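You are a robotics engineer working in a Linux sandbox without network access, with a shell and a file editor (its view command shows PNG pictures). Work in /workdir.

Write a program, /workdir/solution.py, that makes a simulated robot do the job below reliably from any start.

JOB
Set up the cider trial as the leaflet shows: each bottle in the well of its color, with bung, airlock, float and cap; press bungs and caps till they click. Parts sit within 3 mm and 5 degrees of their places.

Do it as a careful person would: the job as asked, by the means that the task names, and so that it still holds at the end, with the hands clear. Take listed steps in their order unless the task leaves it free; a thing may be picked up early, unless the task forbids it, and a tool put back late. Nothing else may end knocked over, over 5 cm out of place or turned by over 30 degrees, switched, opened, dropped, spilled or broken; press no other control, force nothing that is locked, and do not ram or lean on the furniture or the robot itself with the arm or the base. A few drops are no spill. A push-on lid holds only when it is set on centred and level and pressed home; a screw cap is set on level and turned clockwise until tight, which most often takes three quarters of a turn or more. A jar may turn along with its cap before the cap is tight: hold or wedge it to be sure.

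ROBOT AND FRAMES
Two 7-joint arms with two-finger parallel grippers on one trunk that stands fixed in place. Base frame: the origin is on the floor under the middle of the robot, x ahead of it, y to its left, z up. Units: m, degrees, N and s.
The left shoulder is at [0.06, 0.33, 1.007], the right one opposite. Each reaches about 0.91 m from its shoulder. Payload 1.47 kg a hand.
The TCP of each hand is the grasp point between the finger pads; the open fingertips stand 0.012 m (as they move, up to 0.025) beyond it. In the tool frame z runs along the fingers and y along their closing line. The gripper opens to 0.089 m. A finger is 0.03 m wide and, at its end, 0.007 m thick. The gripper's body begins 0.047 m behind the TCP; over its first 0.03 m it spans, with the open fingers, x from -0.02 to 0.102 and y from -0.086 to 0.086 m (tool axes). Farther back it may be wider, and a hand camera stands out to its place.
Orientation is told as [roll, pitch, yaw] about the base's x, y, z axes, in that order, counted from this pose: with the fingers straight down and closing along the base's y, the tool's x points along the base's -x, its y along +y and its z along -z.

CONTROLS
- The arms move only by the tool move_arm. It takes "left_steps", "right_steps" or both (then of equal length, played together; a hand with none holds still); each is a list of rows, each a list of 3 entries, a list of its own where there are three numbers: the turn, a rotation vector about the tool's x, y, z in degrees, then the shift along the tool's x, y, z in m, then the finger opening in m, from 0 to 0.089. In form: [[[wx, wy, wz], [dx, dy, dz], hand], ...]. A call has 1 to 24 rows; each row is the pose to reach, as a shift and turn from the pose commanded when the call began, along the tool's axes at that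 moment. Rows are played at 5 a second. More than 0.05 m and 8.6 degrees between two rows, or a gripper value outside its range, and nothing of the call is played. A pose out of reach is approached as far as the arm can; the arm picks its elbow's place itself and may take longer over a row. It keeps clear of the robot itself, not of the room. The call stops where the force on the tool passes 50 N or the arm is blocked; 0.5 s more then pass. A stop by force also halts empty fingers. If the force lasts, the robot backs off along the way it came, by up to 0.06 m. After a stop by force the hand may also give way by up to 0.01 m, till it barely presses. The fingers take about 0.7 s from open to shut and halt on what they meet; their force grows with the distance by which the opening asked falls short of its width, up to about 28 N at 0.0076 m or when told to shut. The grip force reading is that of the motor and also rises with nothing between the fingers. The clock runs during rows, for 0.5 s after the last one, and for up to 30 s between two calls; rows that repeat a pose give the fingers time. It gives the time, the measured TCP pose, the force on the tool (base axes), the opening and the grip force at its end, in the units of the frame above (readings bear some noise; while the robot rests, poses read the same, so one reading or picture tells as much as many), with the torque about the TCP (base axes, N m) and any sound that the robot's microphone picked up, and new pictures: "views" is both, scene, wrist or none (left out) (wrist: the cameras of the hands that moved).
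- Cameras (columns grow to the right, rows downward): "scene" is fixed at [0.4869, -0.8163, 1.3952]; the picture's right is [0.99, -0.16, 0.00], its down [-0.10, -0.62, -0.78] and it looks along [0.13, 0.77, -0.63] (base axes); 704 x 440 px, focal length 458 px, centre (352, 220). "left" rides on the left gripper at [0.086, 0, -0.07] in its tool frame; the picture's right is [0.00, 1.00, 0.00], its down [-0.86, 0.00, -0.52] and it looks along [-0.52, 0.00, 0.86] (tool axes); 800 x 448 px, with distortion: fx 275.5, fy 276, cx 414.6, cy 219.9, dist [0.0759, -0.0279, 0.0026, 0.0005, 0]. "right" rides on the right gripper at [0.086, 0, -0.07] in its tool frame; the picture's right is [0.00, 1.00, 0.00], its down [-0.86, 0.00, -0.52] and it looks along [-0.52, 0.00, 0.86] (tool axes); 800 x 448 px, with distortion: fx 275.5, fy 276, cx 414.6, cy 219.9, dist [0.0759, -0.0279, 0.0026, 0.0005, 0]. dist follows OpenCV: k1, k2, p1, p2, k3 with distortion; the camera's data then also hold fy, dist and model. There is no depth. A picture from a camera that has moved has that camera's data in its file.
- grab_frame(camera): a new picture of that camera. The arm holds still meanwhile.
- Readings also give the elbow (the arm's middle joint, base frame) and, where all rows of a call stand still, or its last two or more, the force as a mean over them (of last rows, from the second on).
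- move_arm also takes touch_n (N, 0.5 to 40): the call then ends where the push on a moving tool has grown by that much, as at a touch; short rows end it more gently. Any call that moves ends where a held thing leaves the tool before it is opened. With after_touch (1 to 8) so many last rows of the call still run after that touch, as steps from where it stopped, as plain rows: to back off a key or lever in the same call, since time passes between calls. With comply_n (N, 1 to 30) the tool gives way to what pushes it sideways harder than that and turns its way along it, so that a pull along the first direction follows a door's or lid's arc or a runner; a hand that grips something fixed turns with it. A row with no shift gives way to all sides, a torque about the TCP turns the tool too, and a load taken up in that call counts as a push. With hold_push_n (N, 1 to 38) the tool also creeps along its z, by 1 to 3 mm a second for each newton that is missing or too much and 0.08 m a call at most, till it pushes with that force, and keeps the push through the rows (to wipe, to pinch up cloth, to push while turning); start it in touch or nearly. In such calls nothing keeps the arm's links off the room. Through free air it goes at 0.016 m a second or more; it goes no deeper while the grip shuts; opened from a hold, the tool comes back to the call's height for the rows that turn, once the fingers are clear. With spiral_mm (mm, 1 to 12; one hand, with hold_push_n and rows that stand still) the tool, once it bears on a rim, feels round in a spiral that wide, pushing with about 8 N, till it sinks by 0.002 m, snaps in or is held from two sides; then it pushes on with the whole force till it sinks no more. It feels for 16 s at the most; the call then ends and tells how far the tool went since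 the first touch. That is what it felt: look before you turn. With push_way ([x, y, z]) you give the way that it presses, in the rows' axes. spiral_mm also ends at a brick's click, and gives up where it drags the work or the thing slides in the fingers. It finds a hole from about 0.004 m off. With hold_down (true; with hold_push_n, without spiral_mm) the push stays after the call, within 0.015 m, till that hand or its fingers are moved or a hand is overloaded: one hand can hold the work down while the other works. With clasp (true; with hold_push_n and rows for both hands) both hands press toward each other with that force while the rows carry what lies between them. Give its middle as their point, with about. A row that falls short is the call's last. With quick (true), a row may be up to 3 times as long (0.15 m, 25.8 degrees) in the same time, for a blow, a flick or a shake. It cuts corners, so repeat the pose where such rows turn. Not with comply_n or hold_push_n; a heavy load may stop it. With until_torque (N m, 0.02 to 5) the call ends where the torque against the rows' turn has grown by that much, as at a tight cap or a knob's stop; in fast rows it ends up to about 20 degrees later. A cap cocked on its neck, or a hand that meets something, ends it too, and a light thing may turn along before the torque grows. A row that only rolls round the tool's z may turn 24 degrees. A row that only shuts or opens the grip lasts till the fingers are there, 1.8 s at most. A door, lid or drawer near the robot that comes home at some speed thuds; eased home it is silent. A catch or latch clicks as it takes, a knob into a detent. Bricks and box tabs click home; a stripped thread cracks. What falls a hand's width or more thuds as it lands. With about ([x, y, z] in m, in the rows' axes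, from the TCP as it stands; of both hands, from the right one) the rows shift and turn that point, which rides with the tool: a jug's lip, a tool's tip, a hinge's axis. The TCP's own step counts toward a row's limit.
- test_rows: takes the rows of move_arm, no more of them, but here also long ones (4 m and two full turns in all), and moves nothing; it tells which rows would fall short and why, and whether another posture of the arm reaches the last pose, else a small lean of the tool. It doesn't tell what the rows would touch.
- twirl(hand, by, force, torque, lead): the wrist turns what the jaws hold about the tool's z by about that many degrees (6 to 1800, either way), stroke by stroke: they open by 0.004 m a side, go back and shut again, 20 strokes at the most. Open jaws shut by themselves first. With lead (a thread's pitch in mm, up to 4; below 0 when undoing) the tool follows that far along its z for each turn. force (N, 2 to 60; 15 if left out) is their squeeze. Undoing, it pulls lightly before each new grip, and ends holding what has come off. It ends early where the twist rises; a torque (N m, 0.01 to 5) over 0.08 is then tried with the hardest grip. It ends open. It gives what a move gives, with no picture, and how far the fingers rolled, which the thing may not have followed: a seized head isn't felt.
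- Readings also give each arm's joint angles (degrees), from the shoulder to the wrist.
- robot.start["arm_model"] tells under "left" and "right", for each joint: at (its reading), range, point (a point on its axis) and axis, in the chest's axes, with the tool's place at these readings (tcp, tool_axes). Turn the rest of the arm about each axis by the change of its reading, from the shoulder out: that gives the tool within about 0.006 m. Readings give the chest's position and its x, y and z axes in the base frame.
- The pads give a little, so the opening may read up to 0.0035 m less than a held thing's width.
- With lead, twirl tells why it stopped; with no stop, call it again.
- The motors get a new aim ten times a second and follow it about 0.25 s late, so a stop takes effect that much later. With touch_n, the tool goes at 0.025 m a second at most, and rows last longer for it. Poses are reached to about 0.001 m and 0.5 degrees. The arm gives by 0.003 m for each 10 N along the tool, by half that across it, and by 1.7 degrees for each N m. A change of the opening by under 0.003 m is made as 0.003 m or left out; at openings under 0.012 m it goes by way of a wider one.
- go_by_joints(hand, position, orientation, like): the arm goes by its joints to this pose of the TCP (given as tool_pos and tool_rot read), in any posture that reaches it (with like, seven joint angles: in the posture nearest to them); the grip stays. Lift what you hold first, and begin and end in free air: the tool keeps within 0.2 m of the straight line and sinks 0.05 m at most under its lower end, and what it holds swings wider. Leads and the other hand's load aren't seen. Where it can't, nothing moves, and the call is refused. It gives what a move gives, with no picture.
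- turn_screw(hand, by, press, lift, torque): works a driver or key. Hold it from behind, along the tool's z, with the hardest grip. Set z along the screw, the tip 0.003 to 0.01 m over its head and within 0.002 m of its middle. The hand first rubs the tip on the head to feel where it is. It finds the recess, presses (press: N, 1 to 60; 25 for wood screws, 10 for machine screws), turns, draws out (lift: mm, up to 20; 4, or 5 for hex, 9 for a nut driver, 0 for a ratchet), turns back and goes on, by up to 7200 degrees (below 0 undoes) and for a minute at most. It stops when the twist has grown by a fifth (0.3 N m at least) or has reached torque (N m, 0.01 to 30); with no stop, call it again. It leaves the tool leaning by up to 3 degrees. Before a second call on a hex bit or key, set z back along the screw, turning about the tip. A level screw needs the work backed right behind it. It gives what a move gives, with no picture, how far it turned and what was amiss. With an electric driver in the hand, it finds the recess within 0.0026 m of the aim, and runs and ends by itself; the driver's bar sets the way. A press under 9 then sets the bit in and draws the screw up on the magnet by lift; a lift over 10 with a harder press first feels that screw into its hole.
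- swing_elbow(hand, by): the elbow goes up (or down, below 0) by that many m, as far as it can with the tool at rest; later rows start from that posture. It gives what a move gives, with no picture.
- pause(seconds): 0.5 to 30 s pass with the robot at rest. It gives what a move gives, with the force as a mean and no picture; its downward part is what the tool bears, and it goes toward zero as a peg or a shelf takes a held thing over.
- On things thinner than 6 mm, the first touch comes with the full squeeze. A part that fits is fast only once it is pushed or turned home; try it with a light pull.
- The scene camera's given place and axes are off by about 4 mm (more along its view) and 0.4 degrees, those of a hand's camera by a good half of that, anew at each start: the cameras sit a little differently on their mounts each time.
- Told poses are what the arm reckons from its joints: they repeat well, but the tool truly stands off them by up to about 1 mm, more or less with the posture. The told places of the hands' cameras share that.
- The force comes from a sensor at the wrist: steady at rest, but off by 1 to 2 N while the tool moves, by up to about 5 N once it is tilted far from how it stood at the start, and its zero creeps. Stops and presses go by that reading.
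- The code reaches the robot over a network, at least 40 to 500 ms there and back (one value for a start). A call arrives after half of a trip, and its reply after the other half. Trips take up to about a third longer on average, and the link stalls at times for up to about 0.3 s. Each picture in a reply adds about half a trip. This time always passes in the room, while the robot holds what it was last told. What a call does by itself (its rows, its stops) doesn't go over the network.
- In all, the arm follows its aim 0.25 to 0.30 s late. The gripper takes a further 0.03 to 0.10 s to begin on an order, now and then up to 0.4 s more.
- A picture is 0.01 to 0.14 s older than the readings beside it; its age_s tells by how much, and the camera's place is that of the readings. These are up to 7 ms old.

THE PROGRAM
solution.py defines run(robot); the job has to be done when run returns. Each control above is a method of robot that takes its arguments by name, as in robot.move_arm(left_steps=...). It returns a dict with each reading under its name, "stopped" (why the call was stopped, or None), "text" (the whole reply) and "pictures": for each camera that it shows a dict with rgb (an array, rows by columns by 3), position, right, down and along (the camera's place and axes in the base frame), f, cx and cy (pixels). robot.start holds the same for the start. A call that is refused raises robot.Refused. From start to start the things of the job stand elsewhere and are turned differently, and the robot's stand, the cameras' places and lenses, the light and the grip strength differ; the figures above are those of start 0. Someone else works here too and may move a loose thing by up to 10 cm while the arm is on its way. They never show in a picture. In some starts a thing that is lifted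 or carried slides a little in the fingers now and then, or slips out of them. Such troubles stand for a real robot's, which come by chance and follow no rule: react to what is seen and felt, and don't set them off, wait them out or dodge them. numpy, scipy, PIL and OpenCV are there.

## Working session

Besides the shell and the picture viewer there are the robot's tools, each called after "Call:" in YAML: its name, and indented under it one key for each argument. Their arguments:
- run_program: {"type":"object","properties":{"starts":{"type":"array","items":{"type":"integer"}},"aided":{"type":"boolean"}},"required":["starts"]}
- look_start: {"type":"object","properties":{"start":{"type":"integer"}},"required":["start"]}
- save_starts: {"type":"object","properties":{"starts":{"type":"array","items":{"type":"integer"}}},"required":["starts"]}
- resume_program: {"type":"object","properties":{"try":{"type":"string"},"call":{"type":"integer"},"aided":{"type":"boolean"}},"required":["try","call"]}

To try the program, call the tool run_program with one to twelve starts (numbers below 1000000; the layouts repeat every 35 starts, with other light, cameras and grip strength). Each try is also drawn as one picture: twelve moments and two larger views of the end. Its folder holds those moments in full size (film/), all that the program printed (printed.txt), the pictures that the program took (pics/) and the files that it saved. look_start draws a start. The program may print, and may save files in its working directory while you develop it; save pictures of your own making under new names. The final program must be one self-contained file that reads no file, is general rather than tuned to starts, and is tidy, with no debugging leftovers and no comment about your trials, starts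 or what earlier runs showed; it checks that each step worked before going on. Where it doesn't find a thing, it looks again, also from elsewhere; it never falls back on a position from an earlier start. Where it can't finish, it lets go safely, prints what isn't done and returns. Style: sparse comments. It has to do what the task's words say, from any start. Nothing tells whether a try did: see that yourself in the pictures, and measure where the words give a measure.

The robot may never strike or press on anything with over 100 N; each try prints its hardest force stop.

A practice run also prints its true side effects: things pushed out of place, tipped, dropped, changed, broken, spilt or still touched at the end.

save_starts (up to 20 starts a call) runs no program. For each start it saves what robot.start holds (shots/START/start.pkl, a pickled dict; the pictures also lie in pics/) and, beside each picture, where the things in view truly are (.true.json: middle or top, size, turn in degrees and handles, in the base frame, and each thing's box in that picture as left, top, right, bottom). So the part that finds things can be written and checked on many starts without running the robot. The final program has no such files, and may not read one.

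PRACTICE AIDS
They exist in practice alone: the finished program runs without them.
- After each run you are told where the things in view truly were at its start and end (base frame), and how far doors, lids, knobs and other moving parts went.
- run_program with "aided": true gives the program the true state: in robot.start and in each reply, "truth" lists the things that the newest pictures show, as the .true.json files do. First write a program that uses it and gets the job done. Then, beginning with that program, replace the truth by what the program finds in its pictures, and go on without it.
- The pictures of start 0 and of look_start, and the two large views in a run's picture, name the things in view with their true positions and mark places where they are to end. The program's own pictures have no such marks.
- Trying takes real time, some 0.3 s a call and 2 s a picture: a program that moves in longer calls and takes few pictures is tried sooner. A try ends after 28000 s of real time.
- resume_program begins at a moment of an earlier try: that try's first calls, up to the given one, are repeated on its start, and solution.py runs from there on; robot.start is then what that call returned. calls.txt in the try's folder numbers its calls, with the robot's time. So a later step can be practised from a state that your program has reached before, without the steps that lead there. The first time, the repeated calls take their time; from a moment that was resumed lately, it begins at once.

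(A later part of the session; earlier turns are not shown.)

View /workdir/pics/m0.png

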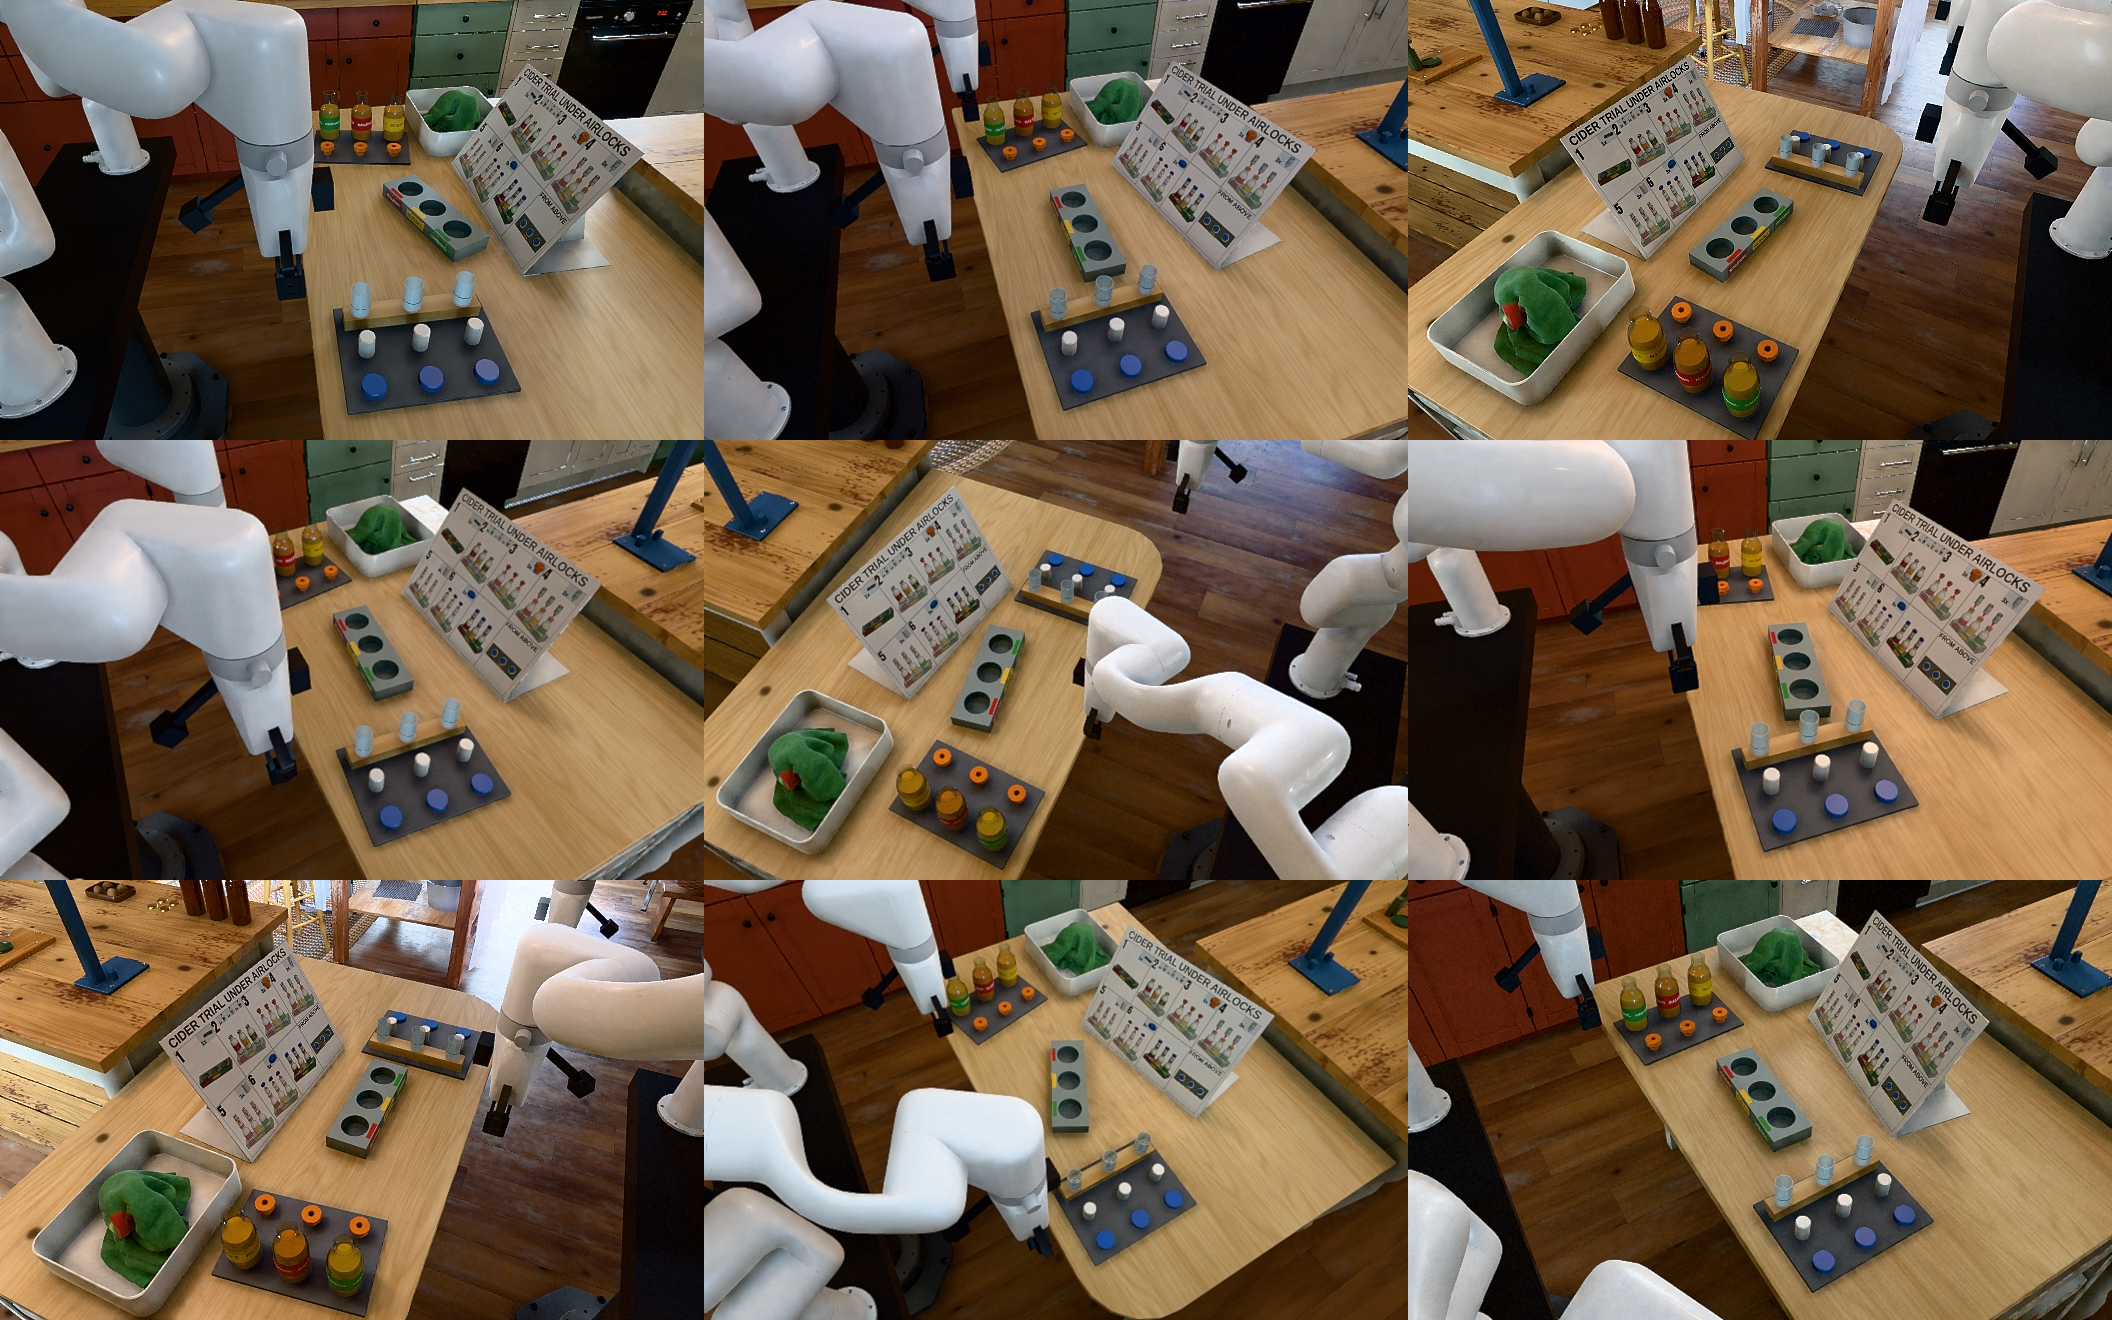

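```bash
mkdir -p /workdir/dev; cd /workdir/dev; cat > kin.py <<'E'
import numpy as np, pickle
from scipy.spatial.transform import Rotation as Rot
from scipy.optimize import least_squares
R0=np.diag([-1.,1,-1])
def rot_of(rpy): return Rot.from_euler('xyz',rpy,degrees=True).as_matrix()@R0
def rpy_of(R): return Rot.from_matrix(R@R0).as_euler('xyz',degrees=True)
def aim(az,tilt):
    a,t=np.radians([az,tilt])
    h=np.array([np.cos(a),np.sin(a),0]);u=np.array([0,0,1.])
    z=h*np.sin(t)-u*np.cos(t); x=h*np.cos(t)+u*np.sin(t)
    return np.column_stack([x,np.cross(z,x),z])
class Arm:
    def __init__(s,m,chest):
        s.at=np.array(m['at']);s.rng=np.array(m['range']);s.pt=np.array(m['point'])+chest;s.ax=np.array(m['axis']);s.ax/=np.linalg.norm(s.ax,axis=1)[:,None]
        s.tcp=np.array(m['tcp'])+chest;s.R=np.array(m['tool_axes']).T
    def fk(s,q,allp=False):
        R=np.eye(3);t=np.zeros(3);P=[]
        for i in range(7):
            P.append(R@s.pt[i]+t)
            r=Rot.from_rotvec(s.ax[i]*np.radians(q[i]-s.at[i])).as_matrix()
            t=t+R@(s.pt[i]-r@s.pt[i]);R=R@r
        if allp: return P
        return R@s.tcp+t,R@s.R
    def ik(s,p,R,q0,w=1e-5):
        def f(q):
            a,b=s.fk(q)
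            return np.r_[a-p,0.2*Rot.from_matrix(b@R.T).as_rotvec(),w*(q-q0)]
        r=least_squares(f,np.clip(q0,s.rng[:,0]+1,s.rng[:,1]-1),bounds=(s.rng[:,0],s.rng[:,1]))
        return r.x,np.linalg.norm(r.fun[:6])
def load(s=0):
    d=pickle.load(open(f'/workdir/shots/{s}/start.pkl','rb'))
    return {h:Arm(d['arm_model'][h],np.array(d['chest position'])) for h in('left','right')}
E
python3 -c "
from kin import *
np.set_printoptions(precision=3,suppress=True)
A=load()
for h in A:
    a=A[h]
    print(h,np.array(a.fk(np.zeros(7),True)),a.fk(np.zeros(7)))
a=A['left']
for tilt in (30,45,55,65):
  for z in (0.76,0.87,0.95,1.0):
    out=[]
    q=np.array([0,30,0,120,0,50,0.])
    for r in np.arange(0.5,0.92,0.01):
        q2,e=a.ik(np.array([0.06+r,0.33,z]),aim(0,tilt),q)
        if e>0.001: break
        q=q2;rr=r
        if abs(r-0.6)<1e-6 or abs(r-0.75)<1e-6: out.append(q.round(0))
    print(tilt,z,round(rr,2),q.round(0),*out)
"

```

```text
left [[ 0.06   0.33   1.007]
 [ 0.06   0.33   1.007]
 [ 0.06   0.33   1.3  ]
 [ 0.113  0.33   1.3  ]
 [ 0.035  0.33   1.643]
 [ 0.035  0.33   1.643]
 [-0.041  0.33   1.74 ]] (array([-0.041,  0.33 ,  1.889]), array([[-1., -0., -0.],
       [ 0., -1.,  0.],
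       [-0.,  0.,  1.]]))
right [[ 0.06  -0.33   1.007]
 [ 0.06  -0.33   1.007]
 [ 0.06  -0.33   1.3  ]
 [ 0.113 -0.33   1.3  ]
 [ 0.035 -0.33   1.643]
 [ 0.035 -0.33   1.643]
 [-0.041 -0.33   1.74 ]] (array([-0.041, -0.33 ,  1.89 ]), array([[-1.,  0.,  0.],
       [-0., -1.,  0.],
       [ 0.,  0.,  1.]]))
30 0.76 0.83 [ 0. 79.  0. 36. -0. 35.  0.] [  0.  34.  -0. 123.   0.  -7.  -0.] [ 0. 55. -0. 82.  0. 13. -0.]
30 0.87 0.83 [-0. 67.  0. 40. -0. 43.  0.] [ -0.  18.   0. 124.  -0.   8.   0.] [-0. 43.  0. 83. -0. 24.  0.]
30 0.95 0.82 [-0. 60.  0. 40. -0. 50.  0.] [ -0.   9.   0. 121.  -0.  20.   0.] [-0. 37.  0. 79. -0. 34.  0.]
30 1.0 0.81 [ 0. 57. -0. 38.  0. 56. -0.] [  0.   5.  -0. 117.   0.  28.  -0.] [ 0. 35. -0. 74.  0. 41. -0.]
45 0.76 0.86 [ 0. 84.  0. 37. -0. 15.  0.] [  0.  39.   0. 129.   0. -33.  -0.] [  0.  56.  -0.  92.   0. -12.  -0.]
45 0.87 0.87 [ 0. 72. -0. 40.  0. 23. -0.] [  0.  20.  -0. 133.   0. -19.  -0.] [ 0. 42. -0. 96.  0. -3. -0.]
45 0.95 0.87 [ 0. 67. -0. 36.  0. 32. -0.] [  0.   9.  -0. 132.   0.  -6.  -0.] [ 0. 33. -0. 95.  0.  7. -0.]
45 1.0 0.86 [-0. 61.  0. 40. -0. 35.  0.] [ -0.   3.   0. 130.  -0.   2.   0.] [-0. 30.  0. 92. -0. 13.  0.]
55 0.76 0.87 [ 0. 90. -0. 33. -0.  3.  0.] [  0.  46.   0. 129.   0. -50.  -0.] [  0.  60.  -0.  93.   0. -28.  -0.]
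55 0.87 0.89 [ 0. 80.  0. 32. -0. 13.  0.] [  0.  25.   0. 136.   0. -37.  -0.] [  0.  44.  -0. 100.   0. -19.  -0.]
55 0.95 0.89 [ 0. 71. -0. 36.  0. 18. -0.] [  0.  12.   0. 137.   0. -24.  -0.] [  0.  34.  -0. 101.   0. -10.  -0.]
55 1.0 0.89 [ 0. 71. -0. 28.  0. 26. -0.] [ -0.   5.   0. 136.   0. -16.  -0.] [  0.  30.  -0. 100.   0.  -4.  -0.]
65 0.76 0.87 [ 0. 99. -0. 23. -0. -7.  0.] [  0.  54.   0. 126.   0. -65.  -0.] [  0.  66.  -0.  91.   0. -42.  -0.]
65 0.87 0.89 [ 0. 80. -0. 39. -0. -4.  0.] [  0.  32.   0. 136.   0. -54.  -0.] [  0.  49.  -0. 101.   0. -35.  -0.]
65 0.95 0.9 [ 0. 75. -0. 36. -0.  4.  0.] [  0.  18.   0. 139.   0. -42.  -0.] [  0.  38.  -0. 104.   0. -27.  -0.]
65 1.0 0.9 [ 0. 70. -0. 36. -0.  9.  0.] [  0.   9.   0. 139.   0. -34.  -0.] [  0.  32.  -0. 104.   0. -21.  -0.]
```

```bash
cd /workdir; python3 -c "
import cv2,numpy as np
a=cv2.imread('shots/0/pics/000_scene.png')[0:320,150:360]
b=cv2.imread('shots/3/pics/000_scene.png')[60:380,130:340]
c=cv2.imread('shots/2/pics/000_scene.png')[0:320,480:690]
cv2.imwrite('pics/t.png',cv2.resize((np.hstack([a,b,c])/255.)**0.7*255,None,fx=2.5,fy=2.5,interpolation=cv2.INTER_CUBIC))
"
```

```text
[ WARN:0@0.058] global loadsave.cpp:1063 imwrite_ Unsupported depth image for selected encoder is fallbacked to CV_8U.
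```

View /workdir/pics/t.png

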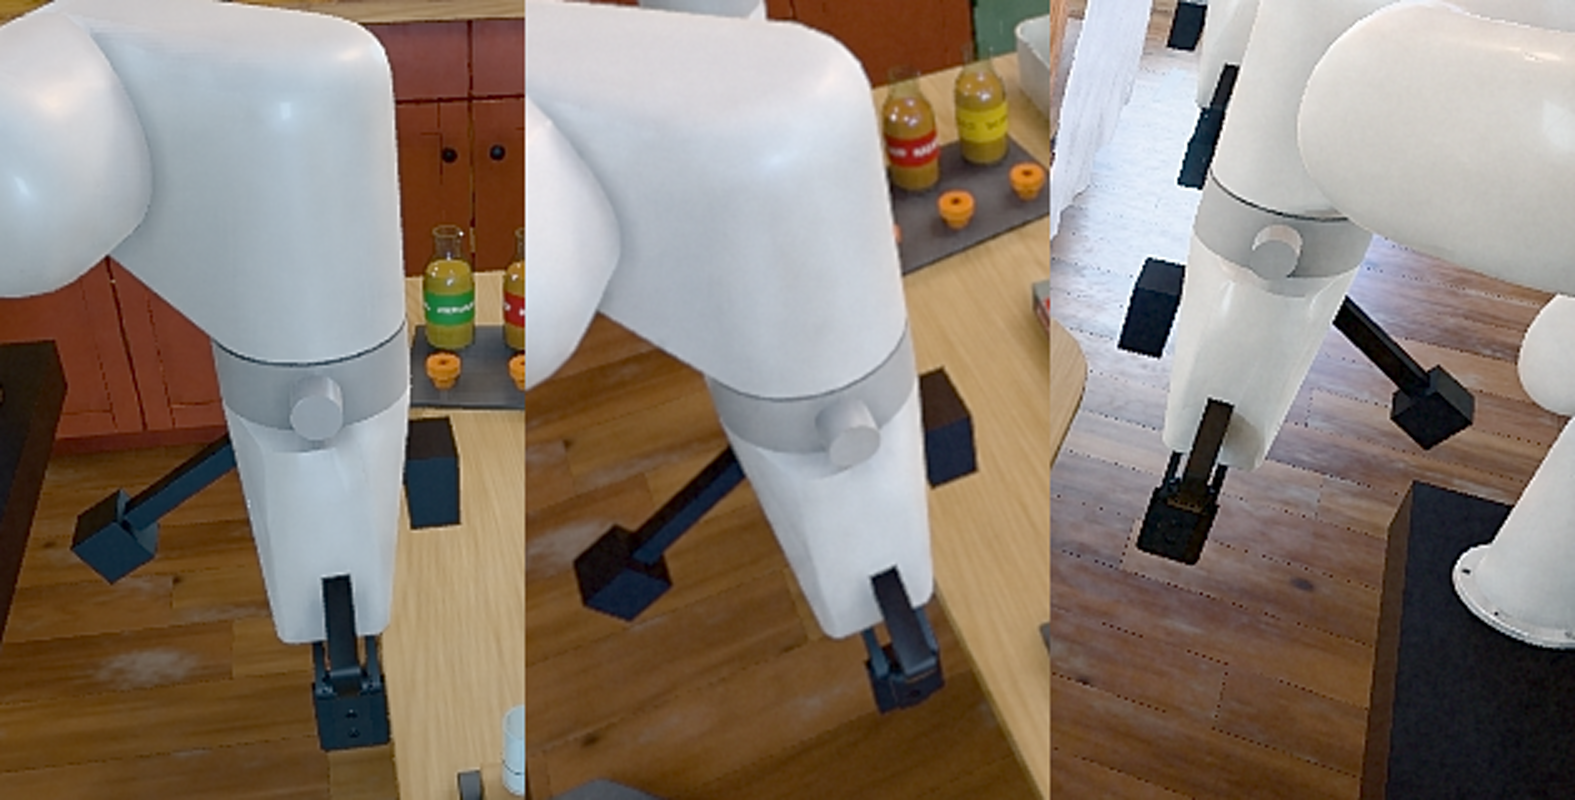

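```bash
cd /workdir/dev; cat > base0.py <<'E'
import numpy as np, cv2, pickle
from scipy.spatial.transform import Rotation as Rot
from scipy.optimize import least_squares
R0=np.diag([-1.,1,-1])
def rot_of(rpy): return Rot.from_euler('xyz',rpy,degrees=True).as_matrix()@R0
def rpy_of(R): return Rot.from_matrix(R@R0).as_euler('xyz',degrees=True)
def aim(az,tilt):
    a,t=np.radians([az,tilt])
    h=np.array([np.cos(a),np.sin(a),0]);u=np.array([0,0,1.])
    z=h*np.sin(t)-u*np.cos(t); x=h*np.cos(t)+u*np.sin(t)
    return np.column_stack([x,np.cross(z,x),z])
class H:
    def __init__(s,robot,name):
        s.r=robot;s.n=name;s.last=robot.start;s.gap=0.089;s.sy=0.33 if name=='left' else -0.33
    def get(s,k): return np.array(s.last[s.n+'_'+k])
    def pose(s): return s.get('tool_pos'),rot_of(s.get('tool_rot'))
    def az(s,p): return np.degrees(np.arctan2(p[1]-s.sy,p[0]-0.06))
    def joints(s,p,R,like):
        s.last=s.r.go_by_joints(hand=s.n,position=list(map(float,p)),orientation=list(map(float,rpy_of(R))),like=like)
        print(s.last['text'])
    def go(s,p,R=None,gap=None,step=0.03,views='none',hold=1,**kw):
        if gap is not None: s.gap=gap
        p0,Ra=s.pose()
        if R is None: R=Ra
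        d=Ra.T@(np.array(p)-p0);w=Rot.from_matrix(Ra.T@R).as_rotvec(degrees=True)
        n=int(max(1,np.ceil(np.linalg.norm(d)/step),np.ceil(np.linalg.norm(w)/7)))
        n=min(n,24-hold)
        rows=[[(w*k/n).tolist(),(d*k/n).tolist(),s.gap] for k in list(range(1,n+1))+[n]*hold]
        s.last=s.r.move_arm(**{s.n+'_steps':rows},views=views,**kw)
        p1,R1=s.pose()
        print(s.n,'go',np.round(p,4),'err',np.round((p1-p)*1000,1),np.round(Rot.from_matrix(R1@R.T).as_rotvec(degrees=True),2),'F',s.get('contact_force'),'gap',s.get('finger_gap'),s.get('grasp_force'),'q',s.get('joint angles'),s.last['stopped'],'t',s.last['time_s'])
        return s.last
    def snap(s,tag):
        r=s.r.grab_frame(camera=s.n)
        pickle.dump(r,open(tag+'.pkl','wb'))
        return r
E
cat base0.py - > ../solution.py <<'E'
def run(robot):
    L,Rr=H(robot,'left'),H(robot,'right')
    T={}
    for t in robot.start['truth']['things'] if isinstance(robot.start['truth'],dict) else robot.start['truth']: T.setdefault(t['name'],[]).append(np.array(t['centre']))
    print(T)
    Rr.joints([0.55,-0.33,1.05],aim(0,45),[0,0,0,130,0,0,0])
    L.joints([0.55,0.33,1.05],aim(0,45),[0,0,0,130,0,0,0])
    r=L.snap('a');print(r['text'],list(r.keys()))
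    Rr.snap('b')
    p=np.array([0.72,0.0,0.98]);L.go(p,aim(L.az(p),45));L.snap('c')
    p=np.array([0.82,0.0,0.90]);L.go(p,aim(-10,85));L.snap('d')
    p=np.array([0.80,-0.06,0.84]);L.go(p,aim(-15,75));L.snap('e')
    p=np.array([0.75,0.0,0.9]);L.go(p,aim(-25,45));L.snap('f')
    p=np.array([0.66,0.3,0.95]);L.go(p,aim(0,45));L.snap('g')
    p=T['green label bottle'][0]+[0,0,0.11];L.go(p,aim(0,45));L.snap('h')
    p=np.array([0.62,0.18,0.95]);L.go(p,aim(0,45))
    p=np.array([0.62,0.18,0.80]);L.go(p,aim(60,70));L.snap('i')
    p=np.array([0.62,0.18,0.95]);L.go(p,aim(0,45))
    p=np.array([0.66,-0.36,0.90]);Rr.go(p,aim(0,45));Rr.snap('j')
    p=np.array([0.587,-0.303,0.87]);Rr.go(p,aim(0,45));Rr.snap('k')
    p=np.array([0.50,-0.34,0.87]);Rr.go(p,aim(0,60))
    p=np.array([0.53,-0.34,0.78]);Rr.go(p,aim(0,70));Rr.snap('l')
    robot.grab_frame(camera='scene')
E
```

```text
(no output)
```

Call:
run_program:
  starts: [0]
  aided: true

```text
start 0: the program ran to its end; ended at 40 s after 28 calls; force stops 0; side effects: none; picture: runs/004_start0/film.png
truly, at the start (base frame, m): soapstone block middle [0.797, -0.039, 0.757], turned -70.0 degrees; red label bottle middle [0.707, 0.353, 0.815], turned -102.0 degrees; airlock middle [0.587, -0.303, 0.789], turned -91.0 degrees; airlock float middle [0.586, -0.368, 0.769], turned -91.0 degrees; yellow label bottle middle [0.796, 0.334, 0.815], turned -102.0 degrees; airlock middle [0.677, -0.305, 0.789], turned -91.0 degrees; airlock float middle [0.676, -0.37, 0.769], turned -91.0 degrees; green label bottle middle [0.619, 0.371, 0.815], turned -102.0 degrees; airlock middle [0.767, -0.307, 0.789], turned -91.0 degrees; airlock float middle [0.766, -0.371, 0.769], turned -91.0 degrees; rubber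 bung middle [0.6, 0.278, 0.762], turned -102.0 degrees; dust cap middle [0.585, -0.434, 0.754], turned -91.0 degrees; rubber bung middle [0.688, 0.26, 0.762], turned -102.0 degrees; dust cap middle [0.675, -0.436, 0.754], turned -91.0 degrees; rubber bung middle [0.776, 0.241, 0.762], turned -102.0 degrees; dust cap middle [0.765, -0.437, 0.754], turned -91.0 degrees
truly, at the end (base frame, m): soapstone block middle [0.797, -0.039, 0.757], turned -70.0 degrees; red label bottle middle [0.707, 0.353, 0.815], turned -102.0 degrees; airlock middle [0.587, -0.303, 0.789], turned -91.0 degrees; airlock float middle [0.586, -0.368, 0.769], turned -91.0 degrees; yellow label bottle middle [0.796, 0.334, 0.815], turned -102.0 degrees; airlock middle [0.677, -0.305, 0.789], turned -91.0 degrees; airlock float middle [0.676, -0.37, 0.769], turned -91.0 degrees; green label bottle middle [0.619, 0.371, 0.815], turned -102.0 degrees; airlock middle [0.767, -0.307, 0.789], turned -91.0 degrees; airlock float middle [0.766, -0.371, 0.769], turned -91.0 degrees; rubber bung middle [0.6, 0.278, 0.762], turned -102.0 degrees; dust cap middle [0.585, -0.434, 0.754], turned -91.0 degrees; rubber bung middle [0.688, 0.26, 0.762], turned -102.0 degrees; dust cap middle [0.675, -0.436, 0.754], turned -91.0 degrees; rubber bung middle [0.776, 0.241, 0.762], turned -102.0 degrees; dust cap middle [0.765, -0.437, 0.754], turned -91.0 degrees
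.7]
right_contact_force: [0.2, 1.2, -0.4]
right_torque: [-0.13, -0.03, -0.13]
right_finger_gap: 0.0888
right_grasp_force: 0.1
right_joint angles: [-0.9, -23.0, 1.1, 146.8, 1.3, 11.1, -1.2]
right_elbow: [-0.006, -0.3278, 1.297]
chest position: [0.0, -0.0001, 1.0071]
chest axes: [[1.0, 0.0, 0.0], [0.0, 1.0, 0.0001], [0.0, -0.0001, 1.0]]
taken ['stopped', 'text', 'taken', 'truth', 'pictures']
left go [0.72 0.   0.98] err [ 0.4  1.  -0.5] [ 0.19 -0.09  0.28] F [-0.2 -0.4  0. ] gap 0.0888 0.1 q [ 10.7  30.1  16.7  95.9 -28.1  11.1  20.8] None t 11.4
left go [0.82 0.   0.9 ] err [-0.5 -1.2  0.7] [-0.08  0.11 -0.4 ] F [ 0.2 -0.2 -0.6] gap 0.0888 0.1 q [ 58.4  88.1 -65.3  73.3  25.8 -28.6  49.1] None t 14.1
left go [ 0.8  -0.06  0.84] err [ 0.7  0.2 -0.6] [ 0.05 -0.12  0.29] F [ 0.  -0.1 -0.4] gap 0.0888 0.1 q [ 57.3  85.7 -56.3  68.2  15.7 -22.9  48.5] None t 15.8
left go [0.75 0.   0.9 ] err [1.1 0.9 0.4] [-0.04 -0.09 -0.3 ] F [ 0.  -0.6  0. ] gap 0.0888 0.1 q [ 13.9  42.1  11.1  89.1 -35.3   5.2  27.6] None t 17.8
left go [0.66 0.3  0.95] err [-1.9 -1.4 -0.3] [-0.14  0.2   0.06] F [-0.3 -0.8 -0.8] gap 0.0888 0.1 q [  7.6   9.  -10.  130.1 -36.2  -4.7  35.8] None t 21.2
left go [0.619 0.371 0.925] err [-0.1  0.8  0.7] [ 0.14 -0.1   0.14] F [ 0.  -0.4 -0.2] gap 0.0888 0.0 q [-21.1   7.3   7.9 138.  -42.5 -12.7  31.6] None t 23.1
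left go [0.62 0.18 0.95] err [ 0.2  0.  -0.7] [ 0.14 -0.1   0.14] F [-0.1 -0.7 -0.2] gap 0.0888 0.0 q [ 88.3  17.8 -71.2 135.2   8.3  -3.4  16.2] None t 25.5
left go [0.62 0.18 0.8 ] err [-0.3 -0.3  0. ] [-0.28 -0.08 -0.16] F [ 0.7 -0.7 -0.2] gap 0.0888 0.1 q [ 93.5  98.6 -78.3 100.6  28.9  50.   86.1] None t 28.4
left go [0.62 0.18 0.95] err [ 0.6 -0.6  0. ] [ 0.14 -0.   -0.06] F [-0.1 -1.  -0.2] gap 0.0888 0.0 q [ 88.7  18.2 -70.6 134.9  14.4  -3.2  10.9] None t 31.5
right go [ 0.66 -0.36  0.9 ] err [-0.2  1.1 -0.7] [-0.14 -0.1   0.16] F [ 0.2  1.2 -0.4] gap 0.0888 0.0 q [  14.4   18.1   -9.4  116.8  107.3   -1.9 -101.6] None t 34.1
right go [ 0.587 -0.303  0.87 ] err [ 0.  -0.7  0.7] [ 0.28 -0.   -0.22] F [ 0.1  0.9 -0.6] gap 0.0888 0.0 q [  48.7   14.9  -40.7  125.4  152.7    1.2 -139.2] None t 36.0
right go [ 0.5  -0.34  0.87] err [-0.7  0.4  0.4] [ 0.05  0.3  -0.01] F [ 0.2  1.4 -0.6] gap 0.0888 0.1 q [ 112.2   23.6 -106.8  156.   163.9   30.3 -144.5] None t 38.1
right go [ 0.53 -0.34  0.78] err [-12.5   1.2  39.3] [ 0.29  4.4  -0.05] F [ 0.5  1.8 -0.8] gap 0.0888 0.1 q [  86.5   39.9  -74.9  156.3  175.4   50.  -135.9] None t 39.3
```

```bash
cd /workdir/runs/004_start0; ls . pics film; cat calls.txt | head -40; head -c 2500 printed.txt; python3 -c "
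import pickle
r=pickle.load(open('a.pkl','rb'));print(r['truth'][:2] if isinstance(r['truth'],list) else r['truth'])"
```

```text
.:
a.pkl
b.pkl
c.pkl
calls.txt
d.pkl
e.pkl
f.pkl
film
film.png
g.pkl
h.pkl
i.pkl
j.pkl
k.pkl
l.pkl
pics
printed.txt
solution.py

film:
00_0s.png
01_8s.png
02_8s.png
03_14s.png
04_21s.png
05_28s.png
06_28s.png
07_34s.png
08_39s.png
09_40s.png
10_40s.png
11_40s.png

pics:
000_left.json
000_left.png
000_right.json
000_right.png
000_scene.json
000_scene.png
004_left.json
004_left.png
005_right.json
005_right.png
007_left.json
007_left.png
010_left.json
010_left.png
012_left.json
012_left.png
014_left.json
014_left.png
017_left.json
017_left.png
019_left.json
019_left.png
023_left.json
023_left.png
027_right.json
027_right.png
029_right.json
029_right.png
033_right.json
033_right.png
034_scene.json
034_scene.png
1 3.9 s go_by_joints
2 7.5 s go_by_joints
3 7.7 s grab_frame
4 7.8 s grab_frame
5 11.4 s move_arm
6 11.5 s grab_frame
7 14.1 s move_arm
8 14.2 s grab_frame
9 15.8 s move_arm
10 15.9 s grab_frame
11 17.8 s move_arm
12 18.0 s grab_frame
13 21.2 s move_arm
14 21.3 s grab_frame
15 23.1 s move_arm
16 23.2 s grab_frame
17 25.5 s move_arm
18 28.4 s move_arm
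19 28.5 s grab_frame
20 31.5 s move_arm
21 34.1 s move_arm
22 34.2 s grab_frame
23 36.0 s move_arm
24 36.1 s grab_frame
25 38.1 s move_arm
26 39.3 s move_arm
27 39.5 s grab_frame
28 39.7 s grab_frame
{'soapstone block': [array([ 0.797, -0.039,  0.757])], 'red label bottle': [array([0.707, 0.353, 0.815])], 'airlock': [array([ 0.587, -0.303,  0.789]), array([ 0.677, -0.305,  0.789]), array([ 0.767, -0.307,  0.789])], 'airlock float': [array([ 0.586, -0.368,  0.769]), array([ 0.676, -0.37 ,  0.769]), array([ 0.766, -0.371,  0.769])], 'yellow label bottle': [array([0.796, 0.334, 0.815])], 'green label bottle': [array([0.619, 0.371, 0.815])], 'rubber bung': [array([0.6  , 0.278, 0.762]), array([0.688, 0.26 , 0.762]), array([0.776, 0.241, 0.762])], 'dust cap': [array([ 0.585, -0.434,  0.754]), array([ 0.675, -0.436,  0.754]), array([ 0.765, -0.437,  0.754])]}
time_s: 3.9
left_tool_pos: [0.3844, 0.0752, 1.0694]
left_tool_rot: [0.0, 0.0, 0.0]
left_contact_force: [0.3, 0.0, 0.4]
left_torque: [0.0, 0.04, 0.0]
left_finger_gap: 0.0888
left_grasp_force: 0.0
left_joint angles: [46.7, -13.1, -7.6, 113.7, -1.8, 79.3, -140.3]
left_elbow: [0.0542, 0.3459, 1.304]
right_tool_pos: [0.5499, -0.3302, 1.0503]
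right_tool_rot: [0.3, 45.1, -179.7]
right_contact_force: [0.2, 1.1, -0.6]
right_torque: [-0.13, -0.04, -0.13]
right_finger_gap: 0.0888
right_grasp_force: 0.0
right_joint angles: [-0.9, -23.0, 1.0, 146.8, 1.3, 11.1, -1.2]
right_elbow: [-0.006, -0.3278, 1.297]
chest position: [0.0, -0.0, 1.0071]
chest axes: [[1.0, 0.0, 0.0], [0.0, 1.0, 0.0], [0.0, 0.0, 1.0]]
time_s: 7.5
left_tool_pos: [0.5501, 0.3295, 1.0498]
left_tool_rot: [0.2, 44.9, -179.9]
left_contact_force: [0.3, -0.7, -0.1]
left_torque: [0.07, 0.02, 0.06]
left_finger_gap: 0.0888
left_grasp_force: 0.0
left_joint angles: [-1.4, -22.9, 1.7, 146.7, 2.9, 11.2, -2.2]
left_elbow: [-0.0059, 0.327, 1.2969]
right_tool_pos: [0.5499, -0.3302, 1.0503]
right_tool_rot: [0.2, 45.1, -179.7]
right_contact_force: [0.2, 1.2, -0.4]
right_torque: [-0.13, -0.03, -0.13]
right_finger_gap: 0.0888
right_grasp_force: 0.1
right_joint angles: [-0.9, -23.0, 1.1, 146.8, 1.3, 11.1, -1.2]
right_elbow: [-0.006, -0.3278, 1.297]
chest position: [0.0, -0.0001, 1.0071]
chest axes: [[1.0, 0.0, 0.0], [0.0, 1.0, 0.0001], [0.0, -0.0001, 1.0]]
taken ['stopped', 'text', 'taken', 'truth', 'pictures']
left go [0.72 0.   0.98] err [ 0.4  1.  -0.5] [ 0.19 -0.09  0.28] F [-0.2 -0.4  0. ] gap 0.0888 0.1 q [ 10.7  30.1  16.7  95.9 -28.1  11.1  20.8] None t 11.4
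left go [0.82 0.   0.9 ] err [-0.5 -1.2  0.7] [-0.08  0.11 -0.4 ] F [ 0.2 -0.2 -0.6] gap 0.0888 0.1 q [ 58.4  88.1 -65.3  73.3  25.8 -28.6  49.1] None t 14.1
left go [ 0.8  -0.06  0.84] err [ 0.7  0.2 -0.6] [ [{'name': 'soapstone block', 'centre': [0.797, -0.039, 0.757], 'size': [0.27, 0.09, 0.035], 'yaw': -70.0, 'tilt': 0, 'foot_top_z': [0.74, 0.775]}, {'name': 'red label bottle', 'centre': [0.707, 0.353, 0.815], 'size': [0.058, 0.058, 0.135], 'yaw': -102.0, 'tilt': 0, 'foot_top_z': [0.748, 0.883]}]
```

```bash
cd /workdir; cat > dev/mont.py <<'E'
import cv2,sys,numpy as np
# mont.py out cols scale [x0,y0,x1,y1|-] files...   (hand pictures are turned upright)
out,cols,sc,crop=sys.argv[1],int(sys.argv[2]),float(sys.argv[3]),sys.argv[4]
ims=[]
for f in sys.argv[5:]:
    im=cv2.imread(f)
    if crop not in '-r':
        x0,y0,x1,y1=map(int,crop.split(','));im=im[y0:y1,x0:x1]
    if crop=='r': im=im[::-1,::-1]
    im=cv2.resize(im,None,fx=sc,fy=sc,interpolation=cv2.INTER_CUBIC if sc>1 else cv2.INTER_AREA)
    cv2.putText(im,f.split('/')[-1][:-4],(3,12),0,0.45,(255,255,255),1)
    ims.append(im)
h=max(i.shape[0] for i in ims);w=max(i.shape[1] for i in ims)
ims=[np.pad(i,((0,h-i.shape[0]),(0,w-i.shape[1]),(0,0))) for i in ims]
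while len(ims)%cols: ims.append(np.zeros_like(ims[0]))
cv2.imwrite(out,np.vstack([np.hstack(ims[i:i+cols]) for i in range(0,len(ims),cols)]))
E
P=runs/004_start0/pics; python3 dev/mont.py pics/t.png 1 1.8 - $P/010_left.png $P/012_left.png;  python3 dev/mont.py pics/t2.png 2 1 - $P/004_left.png $P/005_right.png $P/007_left.png $P/014_left.png $P/017_left.png $P/019_left.png $P/023_left.png $P/027_right.png $P/029_right.png $P/033_right.png
```

```text
(no output)
```

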